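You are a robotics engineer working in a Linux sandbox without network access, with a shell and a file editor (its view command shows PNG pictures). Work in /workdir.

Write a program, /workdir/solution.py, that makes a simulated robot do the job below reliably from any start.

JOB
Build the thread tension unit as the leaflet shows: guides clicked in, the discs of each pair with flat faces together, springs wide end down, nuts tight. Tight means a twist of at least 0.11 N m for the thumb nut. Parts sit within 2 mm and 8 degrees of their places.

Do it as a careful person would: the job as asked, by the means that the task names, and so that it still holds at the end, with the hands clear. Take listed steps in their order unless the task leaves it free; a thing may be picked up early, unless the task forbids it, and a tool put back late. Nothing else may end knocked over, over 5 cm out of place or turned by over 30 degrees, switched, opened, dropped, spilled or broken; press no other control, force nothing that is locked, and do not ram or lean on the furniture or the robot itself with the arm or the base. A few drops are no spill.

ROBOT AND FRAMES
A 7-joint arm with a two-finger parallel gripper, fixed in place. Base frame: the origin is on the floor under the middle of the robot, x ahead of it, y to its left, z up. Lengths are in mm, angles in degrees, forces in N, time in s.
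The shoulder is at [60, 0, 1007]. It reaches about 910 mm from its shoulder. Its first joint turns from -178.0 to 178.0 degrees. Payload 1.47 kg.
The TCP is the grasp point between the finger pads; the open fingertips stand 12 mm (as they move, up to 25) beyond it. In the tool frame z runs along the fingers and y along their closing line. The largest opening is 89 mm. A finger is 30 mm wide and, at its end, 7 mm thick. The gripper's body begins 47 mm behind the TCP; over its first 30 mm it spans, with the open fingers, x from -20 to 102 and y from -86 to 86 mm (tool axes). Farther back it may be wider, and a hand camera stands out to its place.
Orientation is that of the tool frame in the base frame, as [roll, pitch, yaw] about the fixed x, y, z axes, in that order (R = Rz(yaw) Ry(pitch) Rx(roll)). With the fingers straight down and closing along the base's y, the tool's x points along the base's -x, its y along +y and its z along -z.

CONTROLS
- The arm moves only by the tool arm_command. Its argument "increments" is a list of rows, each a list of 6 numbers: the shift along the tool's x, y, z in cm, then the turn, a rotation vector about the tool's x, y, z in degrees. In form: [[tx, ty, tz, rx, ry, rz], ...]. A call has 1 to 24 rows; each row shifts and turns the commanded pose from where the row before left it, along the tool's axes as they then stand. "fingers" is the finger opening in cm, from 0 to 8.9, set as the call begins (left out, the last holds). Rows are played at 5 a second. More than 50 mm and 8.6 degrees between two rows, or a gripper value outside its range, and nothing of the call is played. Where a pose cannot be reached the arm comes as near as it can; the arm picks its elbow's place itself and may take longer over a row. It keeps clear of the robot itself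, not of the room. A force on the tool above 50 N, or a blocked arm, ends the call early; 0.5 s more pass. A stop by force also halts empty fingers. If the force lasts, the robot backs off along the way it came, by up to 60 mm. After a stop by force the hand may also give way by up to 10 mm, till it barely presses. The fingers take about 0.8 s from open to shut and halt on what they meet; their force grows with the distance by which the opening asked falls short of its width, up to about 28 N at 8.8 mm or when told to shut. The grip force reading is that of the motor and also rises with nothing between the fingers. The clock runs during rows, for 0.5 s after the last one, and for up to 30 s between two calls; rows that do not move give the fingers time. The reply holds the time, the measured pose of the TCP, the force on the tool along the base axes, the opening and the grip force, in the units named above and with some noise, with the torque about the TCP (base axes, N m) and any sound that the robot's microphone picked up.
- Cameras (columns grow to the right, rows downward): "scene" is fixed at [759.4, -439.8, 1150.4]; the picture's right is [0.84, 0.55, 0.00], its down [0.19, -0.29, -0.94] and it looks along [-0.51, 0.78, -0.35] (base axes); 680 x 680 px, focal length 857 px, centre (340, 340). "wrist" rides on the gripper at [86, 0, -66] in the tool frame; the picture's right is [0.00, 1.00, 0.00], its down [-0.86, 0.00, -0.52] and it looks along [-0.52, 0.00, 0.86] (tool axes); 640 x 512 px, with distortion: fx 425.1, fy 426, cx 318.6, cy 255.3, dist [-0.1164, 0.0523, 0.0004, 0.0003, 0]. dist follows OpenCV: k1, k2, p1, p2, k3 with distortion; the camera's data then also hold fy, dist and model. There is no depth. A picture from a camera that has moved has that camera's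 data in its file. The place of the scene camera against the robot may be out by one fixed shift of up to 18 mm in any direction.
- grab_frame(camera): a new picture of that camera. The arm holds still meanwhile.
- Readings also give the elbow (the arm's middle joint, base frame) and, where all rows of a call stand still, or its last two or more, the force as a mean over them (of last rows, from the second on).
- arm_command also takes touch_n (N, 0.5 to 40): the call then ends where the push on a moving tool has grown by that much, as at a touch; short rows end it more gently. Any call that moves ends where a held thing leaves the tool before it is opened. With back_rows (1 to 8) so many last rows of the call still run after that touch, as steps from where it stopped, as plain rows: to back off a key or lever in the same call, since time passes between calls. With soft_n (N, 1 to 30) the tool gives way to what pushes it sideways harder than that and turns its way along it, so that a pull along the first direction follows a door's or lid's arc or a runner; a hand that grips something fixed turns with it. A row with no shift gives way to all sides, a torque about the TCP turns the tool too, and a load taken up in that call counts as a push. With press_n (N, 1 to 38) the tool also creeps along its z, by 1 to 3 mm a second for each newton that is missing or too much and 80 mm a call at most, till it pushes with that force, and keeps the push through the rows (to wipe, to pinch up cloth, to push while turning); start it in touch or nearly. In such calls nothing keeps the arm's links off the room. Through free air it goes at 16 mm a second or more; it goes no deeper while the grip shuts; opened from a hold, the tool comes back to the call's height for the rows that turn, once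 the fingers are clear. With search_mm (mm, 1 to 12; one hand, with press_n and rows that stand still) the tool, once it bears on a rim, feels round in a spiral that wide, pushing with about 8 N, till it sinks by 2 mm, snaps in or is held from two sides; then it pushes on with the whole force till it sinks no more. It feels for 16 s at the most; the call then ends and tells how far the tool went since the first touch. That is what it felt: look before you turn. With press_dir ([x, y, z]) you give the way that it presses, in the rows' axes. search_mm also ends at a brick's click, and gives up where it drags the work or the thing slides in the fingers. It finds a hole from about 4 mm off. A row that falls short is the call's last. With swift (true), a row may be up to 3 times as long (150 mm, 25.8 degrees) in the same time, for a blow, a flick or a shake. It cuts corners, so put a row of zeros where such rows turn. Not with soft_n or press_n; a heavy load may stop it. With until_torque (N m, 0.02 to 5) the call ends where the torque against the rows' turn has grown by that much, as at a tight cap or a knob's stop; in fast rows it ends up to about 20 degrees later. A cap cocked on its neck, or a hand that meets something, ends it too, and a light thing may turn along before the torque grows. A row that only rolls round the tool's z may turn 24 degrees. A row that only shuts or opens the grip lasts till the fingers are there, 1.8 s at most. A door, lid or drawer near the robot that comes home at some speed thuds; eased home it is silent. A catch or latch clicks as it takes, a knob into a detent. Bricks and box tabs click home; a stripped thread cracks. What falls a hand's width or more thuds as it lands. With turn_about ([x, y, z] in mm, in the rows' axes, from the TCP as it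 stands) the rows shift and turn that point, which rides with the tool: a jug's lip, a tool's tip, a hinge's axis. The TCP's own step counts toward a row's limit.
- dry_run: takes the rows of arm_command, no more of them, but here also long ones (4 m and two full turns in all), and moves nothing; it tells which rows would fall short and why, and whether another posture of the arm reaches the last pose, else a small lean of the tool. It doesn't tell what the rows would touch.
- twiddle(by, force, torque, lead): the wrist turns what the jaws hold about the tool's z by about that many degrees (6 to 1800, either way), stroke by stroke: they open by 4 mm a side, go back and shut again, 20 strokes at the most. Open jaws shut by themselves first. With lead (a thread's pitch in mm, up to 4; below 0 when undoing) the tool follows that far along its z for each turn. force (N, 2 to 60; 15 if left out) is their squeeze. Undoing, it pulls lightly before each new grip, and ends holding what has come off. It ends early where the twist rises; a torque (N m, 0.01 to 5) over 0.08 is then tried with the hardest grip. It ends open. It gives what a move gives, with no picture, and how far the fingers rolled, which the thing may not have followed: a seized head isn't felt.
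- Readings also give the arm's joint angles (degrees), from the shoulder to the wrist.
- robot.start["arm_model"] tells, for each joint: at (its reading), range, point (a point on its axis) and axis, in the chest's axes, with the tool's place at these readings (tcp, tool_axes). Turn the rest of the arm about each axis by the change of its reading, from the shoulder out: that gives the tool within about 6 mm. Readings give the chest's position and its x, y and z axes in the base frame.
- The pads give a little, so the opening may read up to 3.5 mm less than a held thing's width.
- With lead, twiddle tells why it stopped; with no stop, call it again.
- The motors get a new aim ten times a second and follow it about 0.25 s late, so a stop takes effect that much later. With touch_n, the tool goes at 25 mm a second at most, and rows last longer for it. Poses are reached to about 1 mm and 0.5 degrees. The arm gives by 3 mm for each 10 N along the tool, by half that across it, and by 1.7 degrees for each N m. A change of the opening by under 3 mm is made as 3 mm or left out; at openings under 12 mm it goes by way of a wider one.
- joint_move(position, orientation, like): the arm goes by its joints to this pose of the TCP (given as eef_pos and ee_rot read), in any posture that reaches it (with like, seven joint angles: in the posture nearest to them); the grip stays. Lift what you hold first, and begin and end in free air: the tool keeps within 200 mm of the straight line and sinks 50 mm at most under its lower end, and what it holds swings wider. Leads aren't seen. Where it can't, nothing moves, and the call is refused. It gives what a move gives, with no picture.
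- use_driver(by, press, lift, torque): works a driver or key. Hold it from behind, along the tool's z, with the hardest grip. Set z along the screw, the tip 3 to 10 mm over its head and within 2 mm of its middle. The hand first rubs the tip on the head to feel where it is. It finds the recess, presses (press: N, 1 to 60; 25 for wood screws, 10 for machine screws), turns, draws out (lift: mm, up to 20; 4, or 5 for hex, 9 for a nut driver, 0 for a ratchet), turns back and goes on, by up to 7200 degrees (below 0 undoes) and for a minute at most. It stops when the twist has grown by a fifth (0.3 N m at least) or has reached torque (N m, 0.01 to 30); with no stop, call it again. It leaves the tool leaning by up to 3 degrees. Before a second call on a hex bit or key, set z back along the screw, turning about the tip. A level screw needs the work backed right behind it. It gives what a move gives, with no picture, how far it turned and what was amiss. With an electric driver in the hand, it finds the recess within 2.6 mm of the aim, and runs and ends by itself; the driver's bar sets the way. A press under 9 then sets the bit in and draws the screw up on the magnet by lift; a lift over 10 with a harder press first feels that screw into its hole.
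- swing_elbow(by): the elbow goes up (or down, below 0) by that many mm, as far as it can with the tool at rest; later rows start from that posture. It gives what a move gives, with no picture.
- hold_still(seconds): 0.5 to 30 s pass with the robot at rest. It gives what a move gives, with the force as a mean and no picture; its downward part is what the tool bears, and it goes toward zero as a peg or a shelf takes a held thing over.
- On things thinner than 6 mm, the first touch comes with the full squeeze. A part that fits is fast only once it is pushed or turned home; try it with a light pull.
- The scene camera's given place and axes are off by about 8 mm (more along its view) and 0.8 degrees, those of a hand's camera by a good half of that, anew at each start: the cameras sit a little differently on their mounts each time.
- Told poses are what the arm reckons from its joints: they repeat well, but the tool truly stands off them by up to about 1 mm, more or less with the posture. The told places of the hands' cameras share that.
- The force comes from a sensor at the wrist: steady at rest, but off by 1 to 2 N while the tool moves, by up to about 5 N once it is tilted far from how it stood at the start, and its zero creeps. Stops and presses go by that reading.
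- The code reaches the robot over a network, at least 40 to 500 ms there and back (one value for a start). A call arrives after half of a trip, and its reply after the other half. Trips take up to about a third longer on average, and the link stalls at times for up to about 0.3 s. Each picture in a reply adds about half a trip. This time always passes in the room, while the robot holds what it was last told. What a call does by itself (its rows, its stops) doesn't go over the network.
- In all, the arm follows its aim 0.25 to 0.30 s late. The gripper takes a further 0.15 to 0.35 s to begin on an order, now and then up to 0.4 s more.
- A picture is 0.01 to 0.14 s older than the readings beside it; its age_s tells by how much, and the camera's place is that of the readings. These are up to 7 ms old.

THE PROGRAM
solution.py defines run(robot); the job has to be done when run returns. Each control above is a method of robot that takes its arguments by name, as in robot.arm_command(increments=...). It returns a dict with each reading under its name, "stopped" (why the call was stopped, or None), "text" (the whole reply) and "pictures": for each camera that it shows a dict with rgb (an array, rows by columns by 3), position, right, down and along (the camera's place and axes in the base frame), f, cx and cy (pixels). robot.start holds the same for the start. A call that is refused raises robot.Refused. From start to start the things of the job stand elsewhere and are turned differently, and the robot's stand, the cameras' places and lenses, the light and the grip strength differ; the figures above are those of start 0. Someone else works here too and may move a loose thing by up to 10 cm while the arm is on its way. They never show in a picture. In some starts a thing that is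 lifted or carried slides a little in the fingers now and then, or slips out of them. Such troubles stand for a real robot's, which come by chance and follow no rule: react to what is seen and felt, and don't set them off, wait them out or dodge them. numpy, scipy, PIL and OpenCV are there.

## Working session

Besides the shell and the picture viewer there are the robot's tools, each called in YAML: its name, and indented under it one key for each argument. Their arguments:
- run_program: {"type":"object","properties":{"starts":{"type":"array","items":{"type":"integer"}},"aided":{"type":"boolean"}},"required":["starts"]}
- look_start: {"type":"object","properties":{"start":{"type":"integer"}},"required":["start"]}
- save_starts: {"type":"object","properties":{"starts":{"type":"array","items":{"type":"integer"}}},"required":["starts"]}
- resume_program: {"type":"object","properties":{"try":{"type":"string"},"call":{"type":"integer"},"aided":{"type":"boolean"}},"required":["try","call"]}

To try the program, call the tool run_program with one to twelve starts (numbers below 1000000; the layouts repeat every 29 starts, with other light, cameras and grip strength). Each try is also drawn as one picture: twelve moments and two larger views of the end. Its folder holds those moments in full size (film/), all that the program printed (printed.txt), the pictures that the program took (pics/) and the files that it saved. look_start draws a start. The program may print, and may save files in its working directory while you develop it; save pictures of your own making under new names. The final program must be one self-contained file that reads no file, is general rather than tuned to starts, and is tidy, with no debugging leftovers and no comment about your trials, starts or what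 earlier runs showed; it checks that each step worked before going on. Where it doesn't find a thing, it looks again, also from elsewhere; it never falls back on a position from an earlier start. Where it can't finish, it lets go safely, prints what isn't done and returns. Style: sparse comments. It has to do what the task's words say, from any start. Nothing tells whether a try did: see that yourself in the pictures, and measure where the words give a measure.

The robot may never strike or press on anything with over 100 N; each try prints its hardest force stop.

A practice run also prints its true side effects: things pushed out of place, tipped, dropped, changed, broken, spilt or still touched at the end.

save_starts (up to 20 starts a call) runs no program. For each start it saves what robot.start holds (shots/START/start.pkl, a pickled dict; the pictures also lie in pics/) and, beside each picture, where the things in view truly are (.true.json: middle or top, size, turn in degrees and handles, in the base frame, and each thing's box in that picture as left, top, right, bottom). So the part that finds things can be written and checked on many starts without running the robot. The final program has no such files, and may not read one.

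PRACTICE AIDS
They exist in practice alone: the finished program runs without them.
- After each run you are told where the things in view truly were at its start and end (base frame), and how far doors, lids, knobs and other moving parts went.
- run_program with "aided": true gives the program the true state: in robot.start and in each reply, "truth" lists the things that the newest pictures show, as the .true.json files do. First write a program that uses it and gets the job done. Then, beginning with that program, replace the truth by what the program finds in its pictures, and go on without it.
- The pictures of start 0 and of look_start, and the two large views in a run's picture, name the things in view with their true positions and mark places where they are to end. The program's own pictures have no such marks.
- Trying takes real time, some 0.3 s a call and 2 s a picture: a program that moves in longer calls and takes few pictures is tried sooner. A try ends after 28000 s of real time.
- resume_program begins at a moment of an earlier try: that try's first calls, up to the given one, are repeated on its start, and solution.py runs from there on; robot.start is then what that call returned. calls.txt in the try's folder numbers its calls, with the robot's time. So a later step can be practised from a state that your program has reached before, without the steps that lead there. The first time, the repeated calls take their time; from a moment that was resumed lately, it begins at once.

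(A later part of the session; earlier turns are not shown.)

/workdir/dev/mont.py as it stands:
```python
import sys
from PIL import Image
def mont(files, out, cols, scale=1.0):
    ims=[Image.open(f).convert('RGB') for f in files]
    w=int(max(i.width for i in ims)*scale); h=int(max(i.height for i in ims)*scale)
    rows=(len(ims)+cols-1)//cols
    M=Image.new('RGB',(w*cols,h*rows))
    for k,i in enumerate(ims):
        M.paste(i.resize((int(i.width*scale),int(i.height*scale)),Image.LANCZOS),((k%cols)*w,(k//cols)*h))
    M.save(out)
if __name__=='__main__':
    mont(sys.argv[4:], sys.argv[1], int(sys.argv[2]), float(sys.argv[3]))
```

run_program:
  starts: [0]
  aided: true

```text
start 0: the program ran to its end; ended at 75 s after 51 calls; force stops 0; side effects: none; picture: runs/005_start0/film.png
truly, at the start (base frame, mm): tension block middle [349.0, 209.0, 780.0], turned 39.0 degrees; felt washer middle [153.0, 460.0, 763.0], turned 141.0 degrees; tension disc middle [158.0, 379.0, 760.0], turned 141.0 degrees; tension disc middle [73.0, 449.0, 763.0], turned 141.0 degrees; brass collar middle [196.0, 426.0, 763.0], turned 141.0 degrees; cone spring middle [201.0, 344.0, 768.0], turned 141.0 degrees; stop washer middle [111.0, 495.0, 763.0], turned 141.0 degrees; felt washer middle [526.0, 127.0, 763.0], turned 141.0 degrees; tension disc middle [521.0, 208.0, 760.0], turned 141.0 degrees; tension disc middle [606.0, 138.0, 763.0], turned 141.0 degrees; brass collar middle [483.0, 161.0, 763.0], turned 141.0 degrees; cone spring middle [568.0, 92.0, 768.0], turned 141.0 degrees; stop washer middle [611.0, 57.0, 763.0], turned 141.0 degrees; thumb nut middle [116.0, 414.0, 768.0], turned 141.0 degrees; thread guide middle [283.0, 307.0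, 747.0], turned -69.0 degrees; thumb nut middle [564.0, 173.0, 768.0], turned 141.0 degrees
truly, at the end (base frame, mm): tension block middle [349.0, 209.0, 780.0], turned 39.0 degrees; tension disc middle [73.0, 449.0, 763.0], turned 141.0 degrees; felt washer middle [526.0, 127.0, 763.0], turned 141.0 degrees; tension disc middle [521.0, 208.0, 760.0], turned 141.0 degrees; tension disc middle [606.0, 138.0, 763.0], turned 141.0 degrees; brass collar middle [483.0, 161.0, 763.0], turned 141.0 degrees; cone spring middle [568.0, 92.0, 768.0], turned 141.0 degrees; stop washer middle [611.0, 57.0, 763.0], turned 141.0 degrees; thumb nut middle [564.0, 173.0, 768.0], turned 141.0 degrees; thread guide middle [457.0, 299.0, 747.0], turned 168.0 degrees; peg board middle [566.0, 132.0, 754.0], turned -39.0 degrees; tension unit leaflet middle [464.0, 507.0, 885.0], turned -41.0 degrees
0. 900.] -> [449.7, 99.0, 900.1] [-180.0, 0.0, 19.8] F [-0.2, 0.0, -0.1] w 88.9 None t 8.7 []
go [450. 100. 900.] -> [450.0, 100.5, 899.7] [180.0, 0.0, 20.3] F [-0.2, 0.0, 0.3] w 88.9 None t 9.7 []
[450.0, 100.4, 899.8] [180.0, 0.0, 20.3] 11.1
[450.0, 100.4, 899.8] [180.0, 0.0, 20.3] 12.4
[450.0, 100.4, 899.8] [180.0, 0.0, 20.3] 13.7
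x.3 [450.0, 100.4, 899.8] [180.0, 0.0, 20.3] 14.8
x.3 [450.0, 100.4, 899.8] [180.0, 0.0, 20.3] 15.9
x.3 [450.0, 100.4, 899.8] [180.0, 0.0, 20.3] 17.0
x.3 [450.8, 101.0, 900.1] [180.0, 0.0, 20.3] 18.1
x.3 [450.7, 101.0, 900.2] [180.0, 0.0, 20.3] 19.2
y.3 [450.7, 101.0, 900.2] [180.0, 0.0, 20.3] 20.3
y.3 [451.5, 100.0, 899.8] [180.0, 0.0, 20.3] 21.4
y.3 [451.5, 100.1, 899.8] [180.0, 0.0, 20.3] 22.5
y.3 [451.5, 100.1, 899.8] [180.0, 0.0, 20.3] 23.6
y.3 [452.1, 99.3, 899.8] [180.0, 0.0, 20.3] 24.7
z3 [452.1, 99.3, 896.6] [180.0, 0.0, 20.3] 25.8
z3 [451.6, 99.4, 893.5] [180.0, 0.0, 20.3] 26.8
z3 [451.6, 99.2, 890.4] [180.0, 0.0, 20.3] 27.9
z3 [451.7, 99.1, 887.4] [180.0, 0.0, 20.3] 29.0
z3 [451.5, 99.2, 884.3] [180.0, 0.0, 20.3] 30.2
z-5 [451.7, 99.2, 889.4] [180.0, -0.1, 20.3] 32.1
z-5 [451.4, 99.1, 894.6] [180.0, -0.1, 20.3] 34.0
z-5 [452.0, 99.5, 899.2] [180.0, 0.0, 20.3] 35.9
z-5 [451.6, 99.4, 904.6] [180.0, -0.1, 20.3] 37.8
z-5 [451.4, 99.6, 909.1] [180.0, 0.0, 20.3] 39.7
z5w [451.7, 99.6, 904.7] [180.0, 0.0, 20.3] 42.2
z5w [452.0, 99.6, 899.0] [180.0, 0.0, 20.3] 44.6
z5w [451.8, 99.1, 894.8] [180.0, 0.0, 20.3] 47.1
go [440.  60. 830.] -> [440.5, 60.2, 829.9] [-179.9, 0.1, 33.0] F [-0.3, -0.2, 0.4] w 88.9 None t 48.4 []
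[12.1, -2.5, -3.1, 145.1, -0.2, 37.5, -23.7] [99.1, 6.0, 1302.0]
go [440.  60. 830.] -> [440.0, 60.2, 830.0] [180.0, 0.1, 33.0] F [-0.3, -0.2, 0.2] w 14.1 None t 52.1 []
[12.1, -2.6, -3.1, 145.2, -0.2, 37.4, -23.8] [99.2, 5.1, 1301.9]
go [440.  60. 830.] -> [439.6, 59.6, 830.0] [179.7, -0.1, 123.5] F [-0.1, -0.4, 0.2] w 14.1 None t 57.5 []
[14.2, -2.8, -5.4, 145.6, -0.1, 37.0, -114.5] [98.0, 4.0, 1302.2]
go [440.  60. 830.] -> [440.5, 59.9, 830.0] [-179.8, -0.1, 122.9] F [-0.5, -0.3, 0.2] w 36.1 None t 61.1 []
[14.2, -2.4, -5.3, 145.0, -0.4, 37.6, -113.6] [100.0, 4.9, 1301.9]
go [440.  60. 830.] -> [439.9, 60.2, 830.2] [179.8, 0.3, 122.8] F [-0.3, -0.4, -0.1] w 88.9 None t 64.9 []
[14.2, -2.8, -5.2, 145.5, -0.7, 37.0, -113.2] [97.9, 5.0, 1302.0]
go [440.  60. 830.] -> [439.4, 60.4, 830.1] [179.9, 0.3, -56.9] F [-0.6, -0.5, -0.4] w 88.9 None t 72.4 []
[8.4, -2.6, 0.6, 145.1, 0.4, 37.6, 65.5] [98.8, 5.9, 1301.9]
```

```bash
cd /workdir; head -32 runs/005_start0/printed.txt | cut -c1-600; R=runs/005_start0; python3 dev/mont.py dev/m1.png 3 0.9 $R/s{0,1,2,3,4,5}.png
```

```text
clock: 3.6
eef_pos: [449.8, 100.4, 950.1]
ee_rot: [180.0, 0.0, 20.0]
contact_force: [0.1, 0.2, 0.4]
ft_torque: [-0.03, 0.01, 0.0]
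gripper_width: 88.9
gripper_force: 0.1
joint angles: [14.3, -11.7, 0.2, 132.3, 0.0, 59.4, -5.5]
elbow: [51.9, -2.0, 1305.0]
chest position: [0.2, -0.0, 1006.8]
chest axes: [[1.0, 0.0, 0.0], [0.0, 1.0, 0.0], [0.0, 0.0, 1.0]]
{'stopped': None, 'text': 'would fall short: row 3 (row 3: joint 7 at its end (1 is at the shoulder); short by 0.0 mm and 34.0 degrees; another posture of the arm reaches the last pose)', 'would fall short': 'row 3 (row 3: joint 7 at its end (1 is at the shoulder); short by 0.0 mm and 34.0 degrees; another posture of the arm reaches the last pose)', 'truth': [{'name': 'tension block', 'centre': [349.0, 209.0, 780.0], 'size': [170.0, 64.0, 80.0], 'yaw': 39.0, 'tilt': 0, 'foot_top_z': [740.0, 820.0]}, {'name': 'felt washer', 'centre': [153.0, 460.0, 763.0], 'size': [18.0, 18.0, 5.0], 'yaw': 141.
go [450. 100. 900.] -> [449.9, 99.6, 900.2] [180.0, 0.0, 19.8] F [0.1, 0.1, 0.1] w 88.9 None t 5.3 []
go [450. 100. 900.] -> [450.5, 99.8, 900.0] [180.0, 0.0, 20.3] F [-0.2, 0.0, 0.1] w 88.9 None t 6.3 []
go [450. 100. 900.] -> [450.3, 100.8, 900.0] [-180.0, 0.0, 19.8] F [-0.2, 0.0, -0.1] w 88.9 None t 7.5 []
go [450. 100. 900.] -> [449.7, 99.0, 900.1] [-180.0, 0.0, 19.8] F [-0.2, 0.0, -0.1] w 88.9 None t 8.7 []
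go [450. 100. 900.] -> [450.0, 100.5, 899.7] [180.0, 0.0, 20.3] F [-0.2, 0.0, 0.3] w 88.9 None t 9.7 []
[450.0, 100.4, 899.8] [180.0, 0.0, 20.3] 11.1
[450.0, 100.4, 899.8] [180.0, 0.0, 20.3] 12.4
[450.0, 100.4, 899.8] [180.0, 0.0, 20.3] 13.7
x.3 [450.0, 100.4, 899.8] [180.0, 0.0, 20.3] 14.8
x.3 [450.0, 100.4, 899.8] [180.0, 0.0, 20.3] 15.9
x.3 [450.0, 100.4, 899.8] [180.0, 0.0, 20.3] 17.0
x.3 [450.8, 101.0, 900.1] [180.0, 0.0, 20.3] 18.1
x.3 [450.7, 101.0, 900.2] [180.0, 0.0, 20.3] 19.2
y.3 [450.7, 101.0, 900.2] [180.0, 0.0, 20.3] 20.3
y.3 [451.5, 100.0, 899.8] [180.0, 0.0, 20.3] 21.4
y.3 [451.5, 100.1, 899.8] [180.0, 0.0, 20.3] 22.5
y.3 [451.5, 100.1, 899.8] [180.0, 0.0, 20.3] 23.6
y.3 [452.1, 99.3, 899.8] [180.0, 0.0, 20.3] 24.7
z3 [452.1, 99.3, 896.6] [180.0, 0.0, 20.3] 25.8
z3 [451.6, 99.4, 893.5] [180.0, 0.0, 20.3] 26.8
```

View /workdir/dev/m1.png

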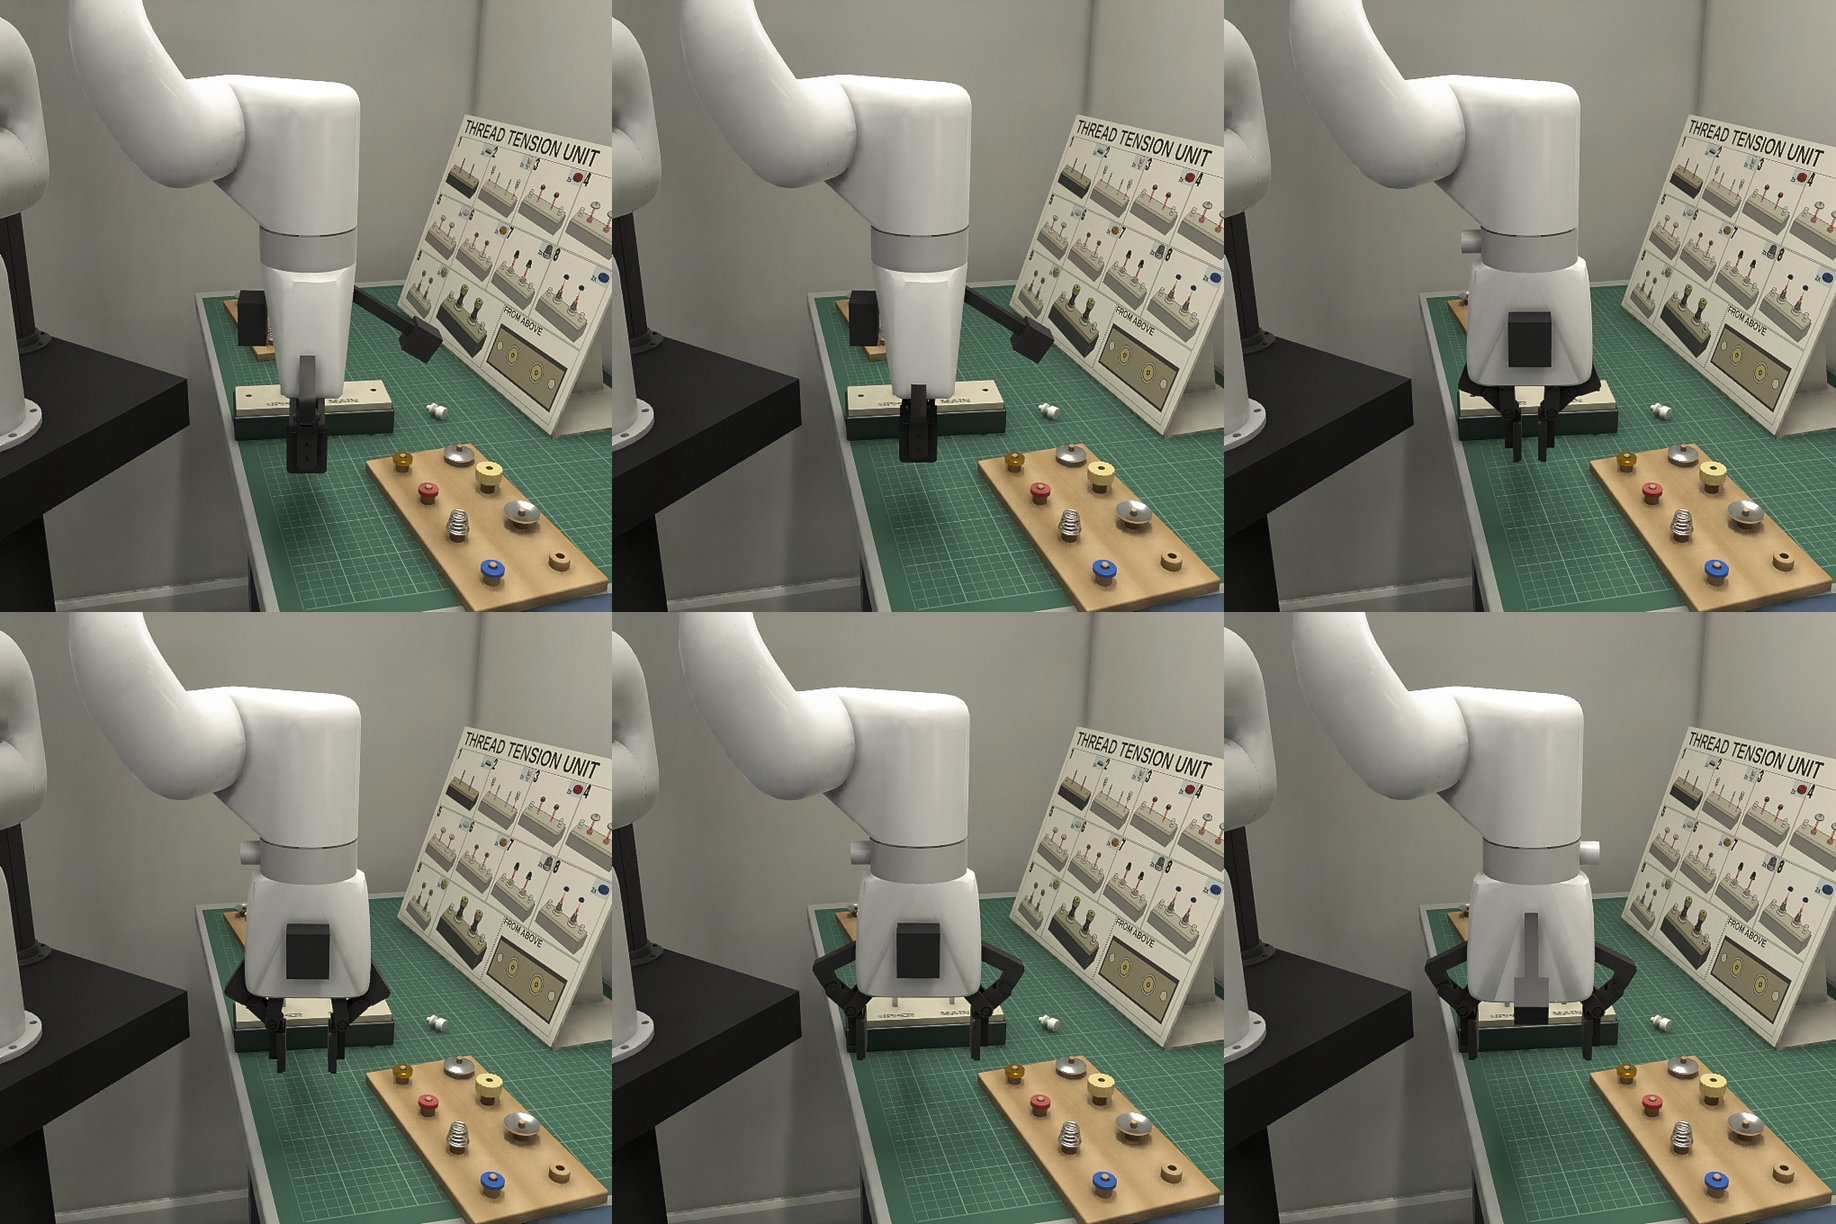

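```bash
cd /workdir
cat > dev/base.py <<'E'
import numpy as np, cv2, pickle, time
from scipy.spatial.transform import Rotation as Rot

def rot_of(r): return Rot.from_euler('xyz', r['ee_rot'], degrees=True).as_matrix()
def down(yaw, tilt=0.0):
    """tool z down; tool x (camera side) points to heading yaw; tilt>0: camera high"""
    c,s=np.cos(np.radians(yaw)),np.sin(np.radians(yaw))
    R=np.array([[c,s,0],[s,-c,0],[0,0,-1.0]])
    return R@Rot.from_euler('y',tilt,degrees=True).as_matrix()
Z=[0]*6
class Arm:
    def __init__(s, robot):
        s.robot=robot; s.r=robot.start; s.sync(); s.v=True
    @property
    def p(s): return np.array(s.r['eef_pos'],float)
    @property
    def R(s): return rot_of(s.r)
    def sync(s): s.cp,s.cR=s.p,s.R
    def rows(s,p,R,step=45,turn=8):
        p0=s.cp; R0=s.cR
        rv=Rot.from_matrix(R0.T@R).as_rotvec(degrees=True)
        n=max(1,int(np.ceil(max(np.linalg.norm(p-p0)/step,np.linalg.norm(rv)/turn))))
        out=[]; Rc=R0; dR=Rot.from_rotvec(rv/n,degrees=True).as_matrix()
        for i in range(n):
            out.append([*(Rc.T@(p-p0)/n/10).tolist(),*(rv/n).tolist()]); Rc=Rc@dR
        return out
    def cmd(s,rows,**k):
        s.r=s.robot.arm_command(increments=rows,**k)
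        for r in rows:
            s.cp=s.cp+s.cR@np.array(r[:3])*10; s.cR=s.cR@Rot.from_rotvec(r[3:],degrees=True).as_matrix()
        if s.r['stopped']: s.sync()
        return s.r
    def show(s,tag=''):
        print(tag,s.r['eef_pos'],s.r['ee_rot'],'e',(s.p-s.cp).round(1),'F',s.r['contact_force'],'w',s.r['gripper_width'],s.r['gripper_force'],s.r['stopped'] or '','t',s.r['clock'],s.r.get('sound',''))
    def go(s,p,R=None,step=45,wait=0,**k):
        p=np.array(p,float); R=s.cR if R is None else R
        rows=s.rows(p,R,step)+[Z]*wait
        for i in range(0,len(rows),24):
            s.cmd(rows[i:i+24],**k)
            if s.r['stopped']: break
        if s.v: s.show('go')
    def jm(s,p,R,like=None):
        e=Rot.from_matrix(R).as_euler('xyz',degrees=True).tolist()
        k={} if like is None else dict(like=list(map(float,like)))
        s.r=s.robot.joint_move(position=list(map(float,p)),orientation=e,**k); s.cp,s.cR=np.array(p,float),R
        if s.v: s.show('jm')
    def shot(s,name,cam='wrist'):
        r=s.robot.grab_frame(camera=cam)
        pickle.dump(dict(pic=r['pictures'][cam],truth=r.get('truth'),r={k:v for k,v in s.r.items() if k not in('pictures','truth')}),open(f'{name}.pkl','wb'))
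        cv2.imwrite(f'{name}.png',r['pictures'][cam]['rgb'][...,::-1])
        return r
E
cat dev/base.py > solution.py; cat >> solution.py <<'E'

def run(robot):
    a=Arm(robot); a.v=False
    a.jm([450,0,950],down(0),like=[0,0,0,100,0,90,0])
    L=[]
    def rec(tag): L.append((tag,a.cp.copy(),a.p,a.r['ee_rot'],a.r['joint angles']))
    T=np.array([450,0,900.]); rec('jm'); a.go(T); rec('0')
    for ax in (1,0):
        d=np.eye(3)[ax]
        for k in list(range(1,13))+list(range(11,-6,-1)): a.go(T+d*0.25*k); rec(f'sw{ax}')
        a.go(T)
    rng=np.random.default_rng(0)
    for size in (1.5,3,10):
      for wait in (0,4):
        for i in range(6):
            t=rng.uniform(0,6.28); a.go(T+[size*np.cos(t),size*np.sin(t),0]); a.go(T,wait=wait); rec(f'ret{size}w{wait}t{np.degrees(t):.0f}')
    for i in range(10):
        o=np.r_[rng.uniform(-1,1,2),0]; a.go(T+o+[0,0,8]); a.go(T+o,step=2); rec('desc')
    pickle.dump(L,open('L.pkl','wb'))
    # geometry views
    n=0
    for c,z,yaws in (((349,209,778),850,(-60,-10,39,84,129)),):
        for y in yaws:
            a.go([349,209,z],down(y)); a.shot(f'blk{n}'); n+=1
    for k,s in enumerate((-1,1)):
        c=np.array([349,209])+s*52*np.array([np.cos(np.radians(39)),np.sin(np.radians(39))])
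        for y in (129,39,-51):
            a.go([*c,850],down(y)); a.shot(f'blk{n}'); n+=1
    a.go([283,307,860],down(0))
    for k,(y,o) in enumerate(((-69,0),(21,0),(21,-60),(111,0))):
        d=np.array([np.cos(np.radians(y)),np.sin(np.radians(y))])
        if o: continue
        a.go([283,307,850],down(y)); a.go([283,307,775],down(y)); a.shot(f'g{k}'); a.go([283,307,850],down(y))
    a.go([500,160,880],down(20))
    for k,(p,y) in enumerate((((521,208),20),((521,208),110),((606,138),110),((568,92),20),((650,103),20),((526,127),-50))):
        a.go([*p,830],down(y)); a.go([*p,795],down(y)); a.shot(f't{k}'); a.go([*p,830],down(y))
E
```

```text
(no output)
```

run_program:
  starts: [0]
  aided: true

```text
start 0: the program ran to its end; ended at 279 s after 214 calls; force stops 0; side effects: none; picture: runs/006_start0/film.png
truly, at the start (base frame, mm): tension block middle [349.0, 209.0, 780.0], turned 39.0 degrees; felt washer middle [153.0, 460.0, 763.0], turned 141.0 degrees; tension disc middle [158.0, 379.0, 760.0], turned 141.0 degrees; tension disc middle [73.0, 449.0, 763.0], turned 141.0 degrees; brass collar middle [196.0, 426.0, 763.0], turned 141.0 degrees; cone spring middle [201.0, 344.0, 768.0], turned 141.0 degrees; stop washer middle [111.0, 495.0, 763.0], turned 141.0 degrees; felt washer middle [526.0, 127.0, 763.0], turned 141.0 degrees; tension disc middle [521.0, 208.0, 760.0], turned 141.0 degrees; tension disc middle [606.0, 138.0, 763.0], turned 141.0 degrees; brass collar middle [483.0, 161.0, 763.0], turned 141.0 degrees; cone spring middle [568.0, 92.0, 768.0], turned 141.0 degrees; stop washer middle [611.0, 57.0, 763.0], turned 141.0 degrees; thumb nut middle [116.0, 414.0, 768.0], turned 141.0 degrees; thread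 guide middle [283.0, 307.0, 747.0], turned -69.0 degrees; thumb nut middle [564.0, 173.0, 768.0], turned 141.0 degrees
truly, at the end (base frame, mm): tension block middle [349.0, 209.0, 780.0], turned 39.0 degrees; felt washer middle [153.0, 460.0, 763.0], turned 141.0 degrees; tension disc middle [158.0, 379.0, 760.0], turned 141.0 degrees; tension disc middle [73.0, 449.0, 763.0], turned 141.0 degrees; brass collar middle [196.0, 426.0, 763.0], turned 141.0 degrees; cone spring middle [201.0, 344.0, 768.0], turned 141.0 degrees; stop washer middle [111.0, 495.0, 763.0], turned 141.0 degrees; felt washer middle [526.0, 127.0, 763.0], turned 141.0 degrees; tension disc middle [521.0, 208.0, 760.0], turned 141.0 degrees; tension disc middle [606.0, 138.0, 763.0], turned 141.0 degrees; brass collar middle [483.0, 161.0, 763.0], turned 141.0 degrees; cone spring middle [568.0, 92.0, 768.0], turned 141.0 degrees; stop washer middle [611.0, 57.0, 763.0], turned 141.0 degrees; thumb nut middle [116.0, 414.0, 768.0], turned 141.0 degrees; thread guide middle [283.0, 307.0, 747.0], turned -69.0 degrees; thumb nut middle [564.0, 173.0, 768.0], turned 141.0 degrees
```

```bash
cd /workdir; R=runs/006_start0; python3 - <<'E'
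import pickle,numpy as np
L=pickle.load(open('/workdir/runs/006_start0/L.pkl','rb'))
T=np.array([450,0,900])
for tag in('sw1','sw0'):
    ax=int(tag[-1])
    print(tag,' '.join(f"{c[ax]-T[ax]:.2f}:{m[ax]-T[ax]:.1f}" for t,c,m,e,q in L if t==tag))
    print('   other',' '.join(f"{m[1-ax]-T[1-ax]:.1f}/{m[2]-900:.1f}" for t,c,m,e,q in L if t==tag))
for t,c,m,e,q in L:
    if not t.startswith('sw'): print(t,(c-T).round(1) if t=='desc' else '',(m-c).round(1),e)
E
python3 dev/mont.py dev/m1.png 3 1 $R/blk{2,5,9}.png $R/g{0,1,3}.png $R/t{1,2,3}.png
```

```text
sw1 0.25:0.1 0.50:0.1 0.75:0.1 1.00:0.1 1.25:1.7 1.50:1.6 1.75:1.6 2.00:1.6 2.25:1.6 2.50:1.6 2.75:2.4 3.00:2.3 2.75:2.3 2.50:2.3 2.25:1.4 2.00:1.5 1.75:1.5 1.50:1.5 1.25:1.5 1.00:1.5 0.75:0.4 0.50:0.5 0.25:0.2 0.00:0.2 -0.25:0.2 -0.50:0.2 -0.75:-1.1 -1.00:-1.0 -1.25:-0.9
   other -0.2/0.1 -0.2/0.0 -0.2/0.0 -0.2/0.0 0.1/0.1 0.1/0.0 0.1/0.1 0.1/0.1 0.1/0.0 0.1/0.1 -0.6/0.0 -0.6/0.1 -0.6/0.1 -0.6/0.1 0.1/0.3 0.0/0.2 0.1/0.3 0.0/0.2 0.1/0.2 0.1/0.2 0.8/0.2 0.7/0.1 -0.5/0.0 -0.5/0.0 -0.5/0.0 -0.5/0.0 0.3/0.2 0.3/0.1 0.3/0.1
sw0 0.25:-0.4 0.50:0.6 0.75:0.5 1.00:0.6 1.25:1.3 1.50:1.2 1.75:1.2 2.00:1.9 2.25:1.8 2.50:1.8 2.75:1.8 3.00:1.8 2.75:1.8 2.50:1.9 2.25:1.8 2.00:1.8 1.75:1.8 1.50:1.0 1.25:1.1 1.00:1.1 0.75:1.1 0.50:0.5 0.25:0.6 0.00:-0.3 -0.25:-0.2 -0.50:-0.2 -0.75:-0.2 -1.00:-0.2 -1.25:-0.2
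   other -0.1/-0.1 0.7/0.1 0.7/0.0 0.7/0.0 -0.3/0.3 -0.2/0.2 -0.2/0.2 0.5/0.0 0.5/-0.1 0.5/-0.1 0.5/-0.1 0.5/-0.1 0.5/-0.1 0.5/0.0 0.5/-0.1 0.5/0.0 0.5/-0.1 -0.2/0.1 -0.1/0.2 -0.1/0.2 -0.1/0.2 1.0/0.1 0.9/0.2 -0.3/0.1 -0.3/0.1 -0.3/0.2 -0.3/0.1 -0.3/0.1 -0.3/0.1
jm  [ 0.4  0.3 -0.5] [-179.8, 0.0, 0.2]
0  [ 0.1  0.1 -0.1] [180.0, 0.1, 0.0]
ret1.5w0t229  [-0.3  0.3  0. ] [180.0, 0.1, 0.0]
ret1.5w0t97  [0.3 0.5 0.1] [180.0, 0.1, 0.0]
ret1.5w0t15  [0.5 0.8 0. ] [180.0, 0.1, 0.0]
ret1.5w0t6  [0.3 0.6 0.1] [180.0, 0.1, 0.0]
ret1.5w0t293  [-0.5  0.1  0. ] [180.0, 0.1, 0.0]
ret1.5w0t328  [0.  0.1 0. ] [180.0, 0.1, 0.0]
ret1.5w4t218  [0.1 0.1 0. ] [180.0, 0.1, 0.0]
ret1.5w4t262  [ 0.1  0.2 -0.1] [180.0, 0.1, 0.0]
ret1.5w4t196  [-0.1  0.   0. ] [180.0, 0.1, 0.0]
ret1.5w4t336  [ 0.  -0.   0.1] [180.0, 0.1, 0.0]
ret1.5w4t294  [-0.1  0.4  0.2] [180.0, 0.1, 0.0]
ret1.5w4t1  [0.4 0.2 0.1] [180.0, 0.1, 0.0]
ret3w0t309  [ 0.3  0.4 -0.1] [180.0, 0.1, 0.0]
ret3w0t12  [ 0.   0.4 -0.1] [180.0, 0.1, 0.0]
ret3w0t263  [0.2 0.6 0.2] [180.0, 0.1, 0.0]
ret3w0t63  [0.1 0.6 0.1] [180.0, 0.1, 0.0]
ret3w0t311  [0.  0.7 0. ] [180.0, 0.1, 0.0]
ret3w0t195  [0.6 0.1 0.3] [180.0, 0.1, 0.0]
ret3w4t108  [0.3 0.2 0. ] [180.0, 0.1, 0.0]
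ret3w4t152  [ 0.3 -0.2 -0.1] [180.0, 0.1, 0.0]
ret3w4t10  [ 0.4 -0.1  0.1] [180.0, 0.1, 0.0]
ret3w4t45  [ 0.5 -0.   0.1] [180.0, 0.1, 0.0]
ret3w4t241  [ 0.2 -0.  -0.1] [180.0, 0.1, 0.0]
ret3w4t233  [ 0.1 -0.1  0.1] [180.0, 0.1, 0.0]
ret10w0t221  [ 0.4  0.3 -0.1] [180.0, 0.1, 0.0]
ret10w0t138  [ 0.4 -0.1 -0.3] [180.0, 0.1, 0.0]
ret10w0t359  [ 0.   0.6 -0.5] [180.0, 0.0, 0.0]
ret10w0t353  [ 0.3 -0.1 -0.1] [180.0, 0.0, 0.0]
ret10w0t247  [ 0.3  0.2 -0.3] [179.9, 0.1, 0.0]
ret10w0t234  [0.1 0.6 0.2] [180.0, 0.1, 0.0]
ret10w4t248  [0.2 0.1 0. ] [180.0, 0.1, 0.0]
ret10w4t140  [ 0.4 -0.2  0.2] [180.0, 0.1, 0.0]
ret10w4t49  [ 0.4  0.4 -0.2] [180.0, 0.1, 0.0]
ret10w4t260  [ 0.2 -0.1 -0.3] [-180.0, 0.1, 0.0]
ret10w4t189  [ 0.   0.6 -0.2] [-180.0, 0.1, 0.0]
ret10w4t112  [ 0.1  0.1 -0.2] [-180.0, 0.1, 0.0]
desc [-0.   0.8  0. ] [-0.1  0.4  0.1] [-180.0, 0.1, 0.0]
desc [ 0.9 -0.3  0. ] [-0.2  0.3  0. ] [180.0, 0.1, 0.0]
desc [ 0.1 -0.4  0. ] [ 0.4  0.3 -0.5] [180.0, 0.1, 0.0]
desc [ 0.2 -0.3  0. ] [0.2 0.4 0. ] [180.0, 0.1, 0.0]
desc [-0.2  0.8  0. ] [0.4 0.3 0.2] [180.0, 0.1, 0.0]
desc [-0.5  0.2  0. ] [-0.4  0.1  0. ] [180.0, 0.1, 0.0]
desc [-0.8  0.7  0. ] [ 0.3 -0.3  0. ] [-180.0, 0.1, 0.0]
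desc [ 0.6 -0.5  0. ] [0.1 0.3 0. ] [-180.0, 0.1, 0.0]
desc [ 0.8 -0.9  0. ] [ 0.  -0.   0.2] [-180.0, 0.1, 0.0]
desc [-0.3 -0.7  0. ] [0.  0.7 0.1] [-180.0, 0.1, 0.0]
```

View /workdir/dev/m1.png

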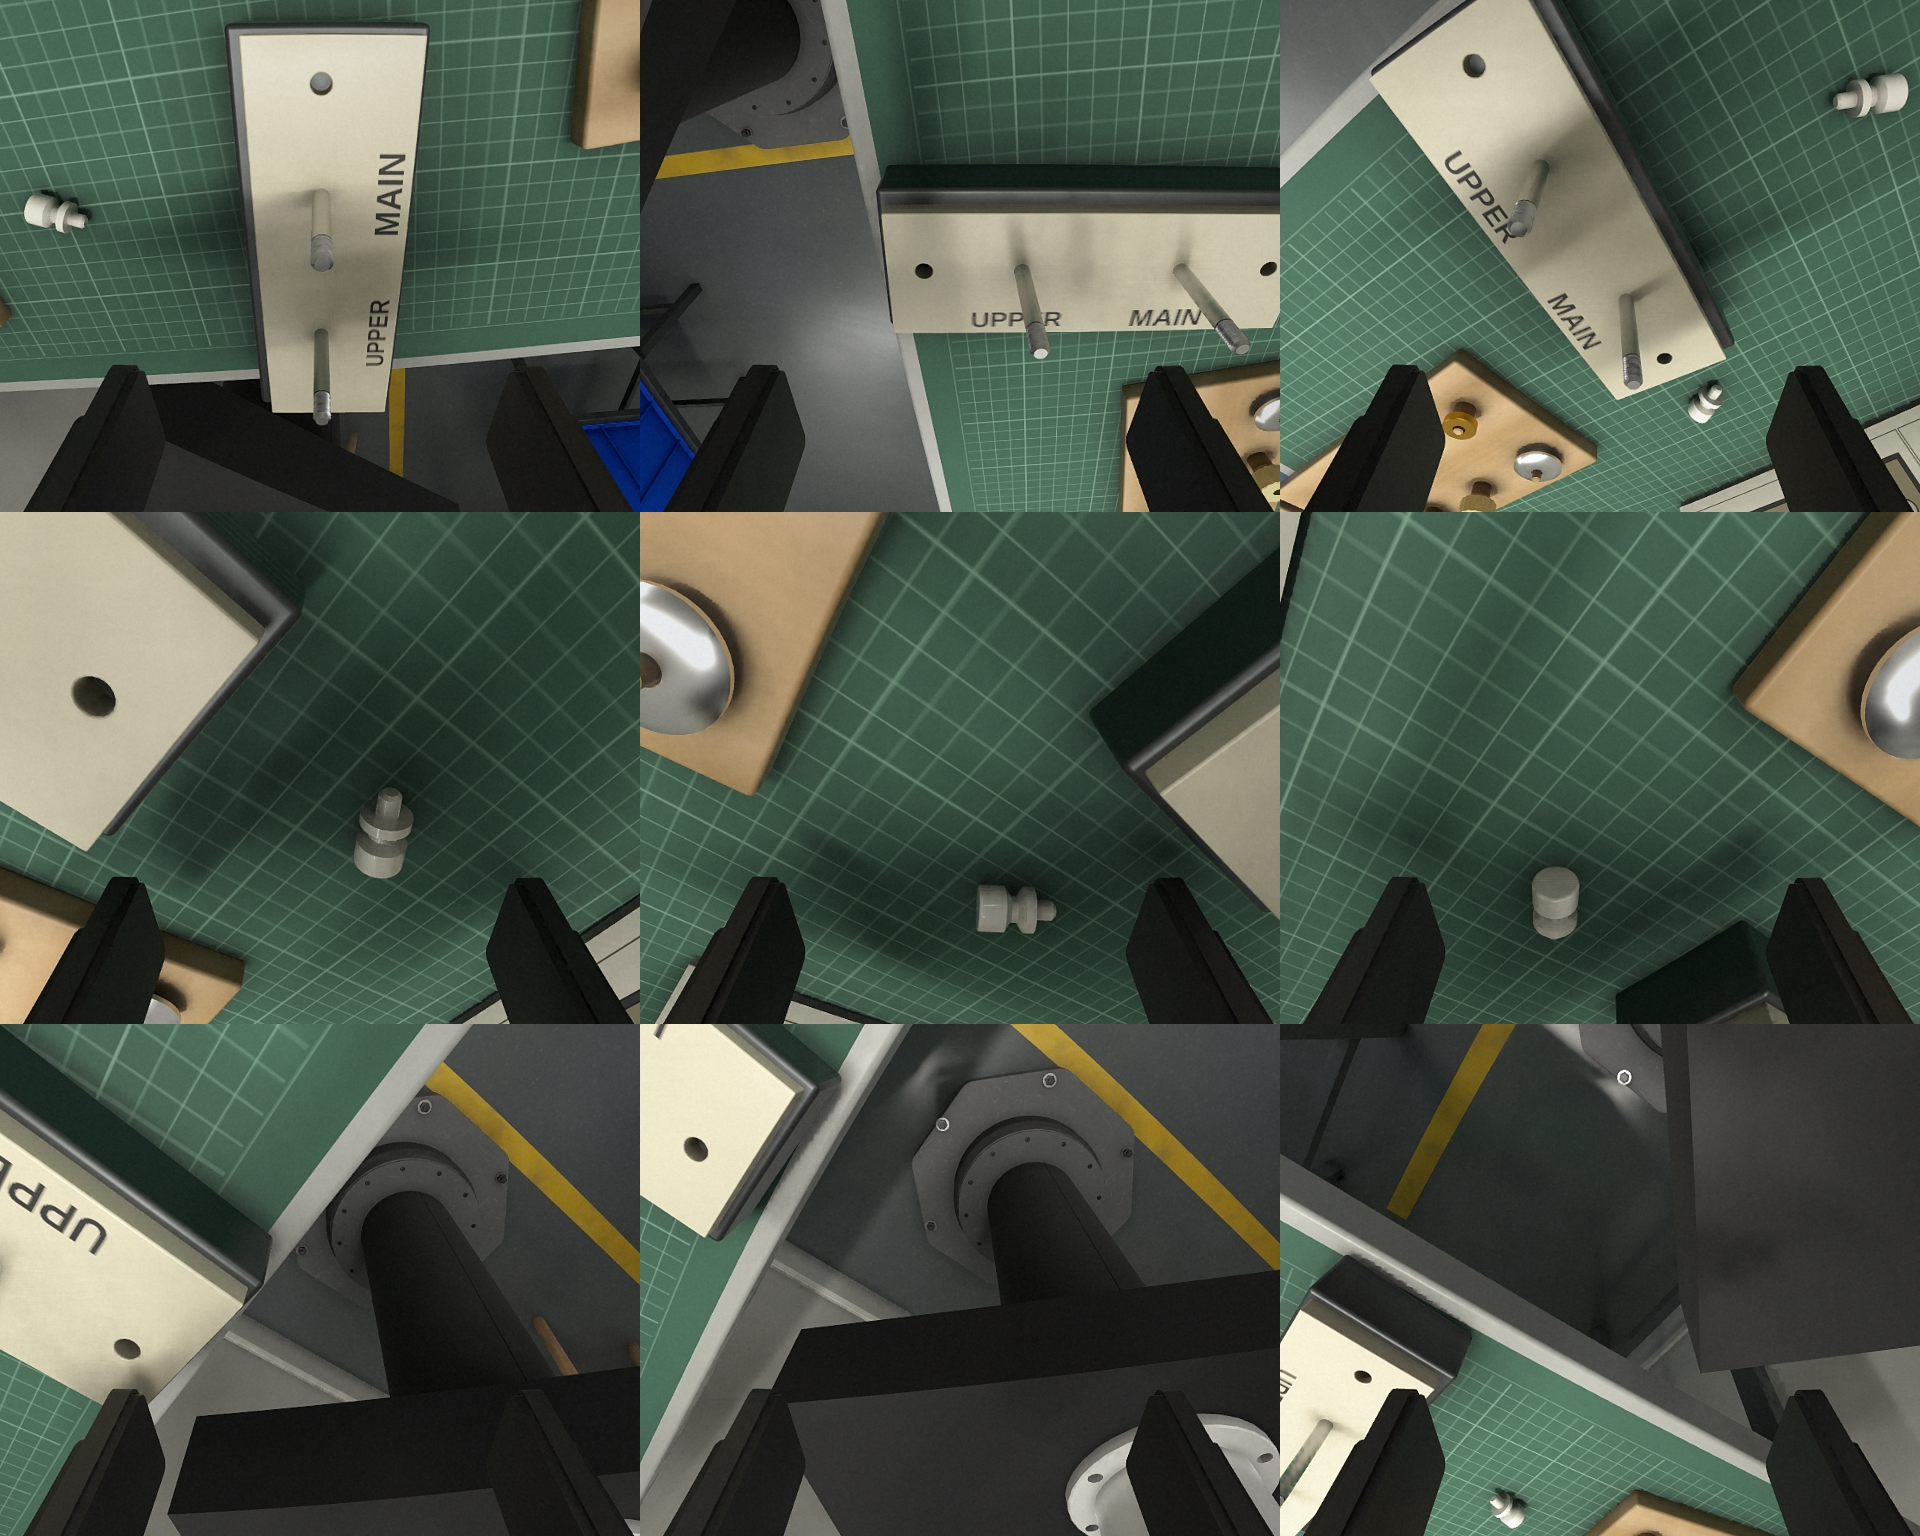

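```bash
cd /workdir; python3 - <<'E'
import pickle,numpy as np
for n in [f'blk{i}' for i in range(11)]+['g0','g1','g3']+[f't{i}' for i in range(6)]:
    r=pickle.load(open(f'runs/006_start0/{n}.pkl','rb'))['r']
    print(n,r['eef_pos'],r['ee_rot'],[int(x) for x in r['joint angles']],r['stopped'],[k for k in r if k not in('stopped','text','clock','eef_pos','ee_rot','contact_force','ft_torque','gripper_width','gripper_force','joint angles','elbow','chest position','chest axes')])
r=pickle.load(open(f'runs/006_start0/blk7.pkl','rb'))['r'];print(r['text'])
E
```

```text
blk0 [348.8, 209.6, 850.1] [180.0, -0.1, -59.8] [8, -12, 28, 149, 8, 41, 89] None ["joints allow a turn about the tool's z of"]
blk1 [349.4, 209.0, 850.6] [180.0, -0.1, -9.9] [13, -11, 22, 149, 6, 41, 40] None ["joints allow a turn about the tool's z of"]
blk2 [349.5, 209.2, 850.9] [179.9, -0.2, 39.0] [19, -11, 16, 149, 4, 41, -6] None ["joints allow a turn about the tool's z of"]
blk3 [349.3, 208.8, 850.8] [179.8, 0.0, 83.9] [24, -11, 11, 149, 3, 40, -50] None ["joints allow a turn about the tool's z of"]
blk4 [349.2, 209.1, 850.9] [179.8, 0.1, 129.0] [28, -10, 7, 149, 2, 40, -94] None ["joints allow a turn about the tool's z of"]
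blk5 [309.2, 176.3, 849.7] [179.7, 0.0, 128.9] [29, -21, 6, 159, 3, 41, -96] None ["joints allow a turn about the tool's z of"]
blk6 [309.1, 176.3, 850.7] [-180.0, -0.2, 39.1] [15, -23, 21, 159, 12, 42, -13] None ["joints allow a turn about the tool's z of"]
blk7 [308.9, 175.9, 850.2] [179.9, 0.1, -51.2] [-2, -26, 39, 158, 23, 45, 68] None ["joints allow a turn about the tool's z of"]
blk8 [362.0, 219.6, 850.3] [180.0, -0.1, -170.0] [-41, -31, 77, 143, 40, 51, 175] None ['out of reach, approached as far as the arm can', "joints allow a turn about the tool's z of"]
blk9 [362.2, 219.3, 850.2] [179.9, -0.1, -169.9] [-41, -31, 77, 143, 40, 51, 175] None ['out of reach, approached as far as the arm can', "joints allow a turn about the tool's z of"]
blk10 [362.2, 219.2, 850.2] [179.9, -0.1, -170.0] [-41, -31, 77, 143, 40, 51, 175] None ['out of reach, approached as far as the arm can', "joints allow a turn about the tool's z of"]
g0 [471.6, 281.2, 775.2] [-179.8, 0.0, 172.0] [-77, -91, 87, 115, 89, 93, 175] None ["joints allow a turn about the tool's z of"]
g1 [470.6, 281.4, 774.5] [179.9, -0.1, -97.9] [-77, -87, 89, 115, 87, 89, 85] None ["joints allow a turn about the tool's z of"]
g3 [471.0, 281.2, 775.1] [179.8, 0.1, -8.0] [-77, -81, 92, 115, 83, 84, -4] None ["joints allow a turn about the tool's z of"]
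t0 [268.9, 120.4, 794.8] [-179.9, -0.2, -98.9] [-113, 32, 132, 172, -39, 38, 155] None ["joints allow a turn about the tool's z of"]
t1 [268.8, 120.2, 795.1] [-179.9, 0.1, -8.9] [-88, 67, 103, 167, -71, 71, 87] None ["joints allow a turn about the tool's z of"]
t2 [224.0, 102.7, 829.7] [-179.9, 0.0, -8.9] [-131, 54, 155, 179, -24, 55, 57] None ['out of reach, approached as far as the arm can', "joints allow a turn about the tool's z of"]
t3 [201.8, 158.0, 829.8] [180.0, -0.3, -98.7] [-115, 46, 157, 176, -21, 49, 161] None ["joints allow a turn about the tool's z of"]
t4 [177.7, 97.1, 865.0] [179.9, -0.1, -98.8] [-123, 79, 159, 181, -20, 78, 155] None ['out of reach, approached as far as the arm can', "joints allow a turn about the tool's z of"]
t5 [214.8, 139.4, 850.8] [179.7, -0.1, -130.2] [-133, 49, 174, 175, -4, 54, 175] None ["joints allow a turn about the tool's z of"]
clock: 214.9
eef_pos: [308.9, 175.9, 850.2]
ee_rot: [179.9, 0.1, -51.2]
contact_force: [-0.2, -0.6, 0.0]
ft_torque: [0.08, -0.06, 0.01]
gripper_width: 88.9
gripper_force: 0.1
joint angles: [-2.0, -26.8, 39.5, 158.4, 23.8, 45.5, 68.5]
elbow: [-35.1, 37.1, 1287.1]
joints allow a turn about the tool's z of: [80.0, -310.0]
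chest position: [0.2, -0.0, 1006.8]
chest axes: [[1.0, 0.0, 0.0], [0.0, 1.0, 0.0], [0.0, 0.0, 1.0]]
```

```bash
cd /workdir
python3 - <<'E'
import pickle,numpy as np
from scipy.spatial.transform import Rotation as Rot
np.set_printoptions(precision=3,suppress=True,linewidth=150)
for s in range(0,40,4):
    d=pickle.load(open(f'shots/{s}/start.pkl','rb')); w=d['pictures']['wrist']
    R=Rot.from_euler('xyz',d['ee_rot'],degrees=True).as_matrix()
    print(s,R.T@(w['position']-d['eef_pos']),R.T@w['along'],R.T@w['right'],w['f'],w['fy'],w['cx'],w['cy'],w['dist'][:2],w['rgb'].shape,d['pictures']['scene']['rgb'].shape, 'dist' in d['pictures']['scene'])
E
python3 - <<'E'
from PIL import Image
R='/workdir/runs/006_start0/'
cr=[(R+'g1.png',(325,355,435,440)),(R+'g0.png',(330,265,440,375)),(R+'blk2.png',(270,170,380,280)),(R+'blk5.png',(350,260,460,370)),('/workdir/runs/004_start0/a3.png',(385,135,505,255)),('/workdir/runs/004_start0/a4.png',(270,265,390,375)),('/workdir/runs/004_start0/a4.png',(110,165,220,275)),('/workdir/runs/004_start0/a4.png',(225,0,335,110))]
M=Image.new('RGB',(440*4,440*2))
for k,(f,b) in enumerate(cr):
    im=Image.open(f).crop(b); im=im.resize((im.width*4,im.height*4),Image.BICUBIC); M.paste(im.crop((0,0,440,440)),((k%4)*440,(k//4)*440))
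M.save('/workdir/dev/m1.png')
E
```

```text
0 [ 86.1     0.686 -65.101] [-0.519  0.     0.855] [ 0.  1. -0.] 425.1 426.0 318.6 255.3 [-0.116  0.052] (512, 640, 3) (680, 680, 3) False
4 [ 85.4     0.349 -64.7  ] [-0.515  0.     0.857] [0.001 1.    0.   ] 425.1 426.0 318.6 255.3 [-0.116  0.052] (512, 640, 3) (680, 680, 3) False
8 [ 86.5   0.5 -65.2] [-0.518  0.     0.855] [-0.001  1.    -0.001] 425.1 426.0 318.6 255.3 [-0.116  0.052] (512, 640, 3) (680, 680, 3) False
12 [ 85.5  -0.7 -64.7] [-0.517 -0.002  0.856] [-0.001  1.     0.001] 425.1 426.0 318.6 255.3 [-0.116  0.052] (512, 640, 3) (680, 680, 3) False
16 [ 87.1   0.2 -65.2] [-0.518 -0.001  0.855] [-0.002  1.     0.   ] 425.1 426.0 318.6 255.3 [-0.116  0.052] (512, 640, 3) (680, 680, 3) False
20 [ 86.399  -0.564 -65.099] [-0.517 -0.001  0.856] [-0.001  1.     0.   ] 425.1 426.0 318.6 255.3 [-0.116  0.052] (512, 640, 3) (680, 680, 3) False
24 [ 86.2    0.35 -65.4 ] [-0.517  0.001  0.856] [-0.001  1.    -0.001] 425.1 426.0 318.6 255.3 [-0.116  0.052] (512, 640, 3) (680, 680, 3) False
28 [ 87.    0.5 -65. ] [-0.517 -0.001  0.856] [0.002 1.    0.002] 425.1 426.0 318.6 255.3 [-0.116  0.052] (512, 640, 3) (680, 680, 3) False
32 [ 86.501   0.662 -64.999] [-0.516 -0.001  0.857] [0.    1.    0.002] 425.1 426.0 318.6 255.3 [-0.116  0.052] (512, 640, 3) (680, 680, 3) False
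36 [ 85.9  -0.7 -65.1] [-0.516 -0.001  0.856] [-0.001  1.     0.001] 425.1 426.0 318.6 255.3 [-0.116  0.052] (512, 640, 3) (680, 680, 3) False
```

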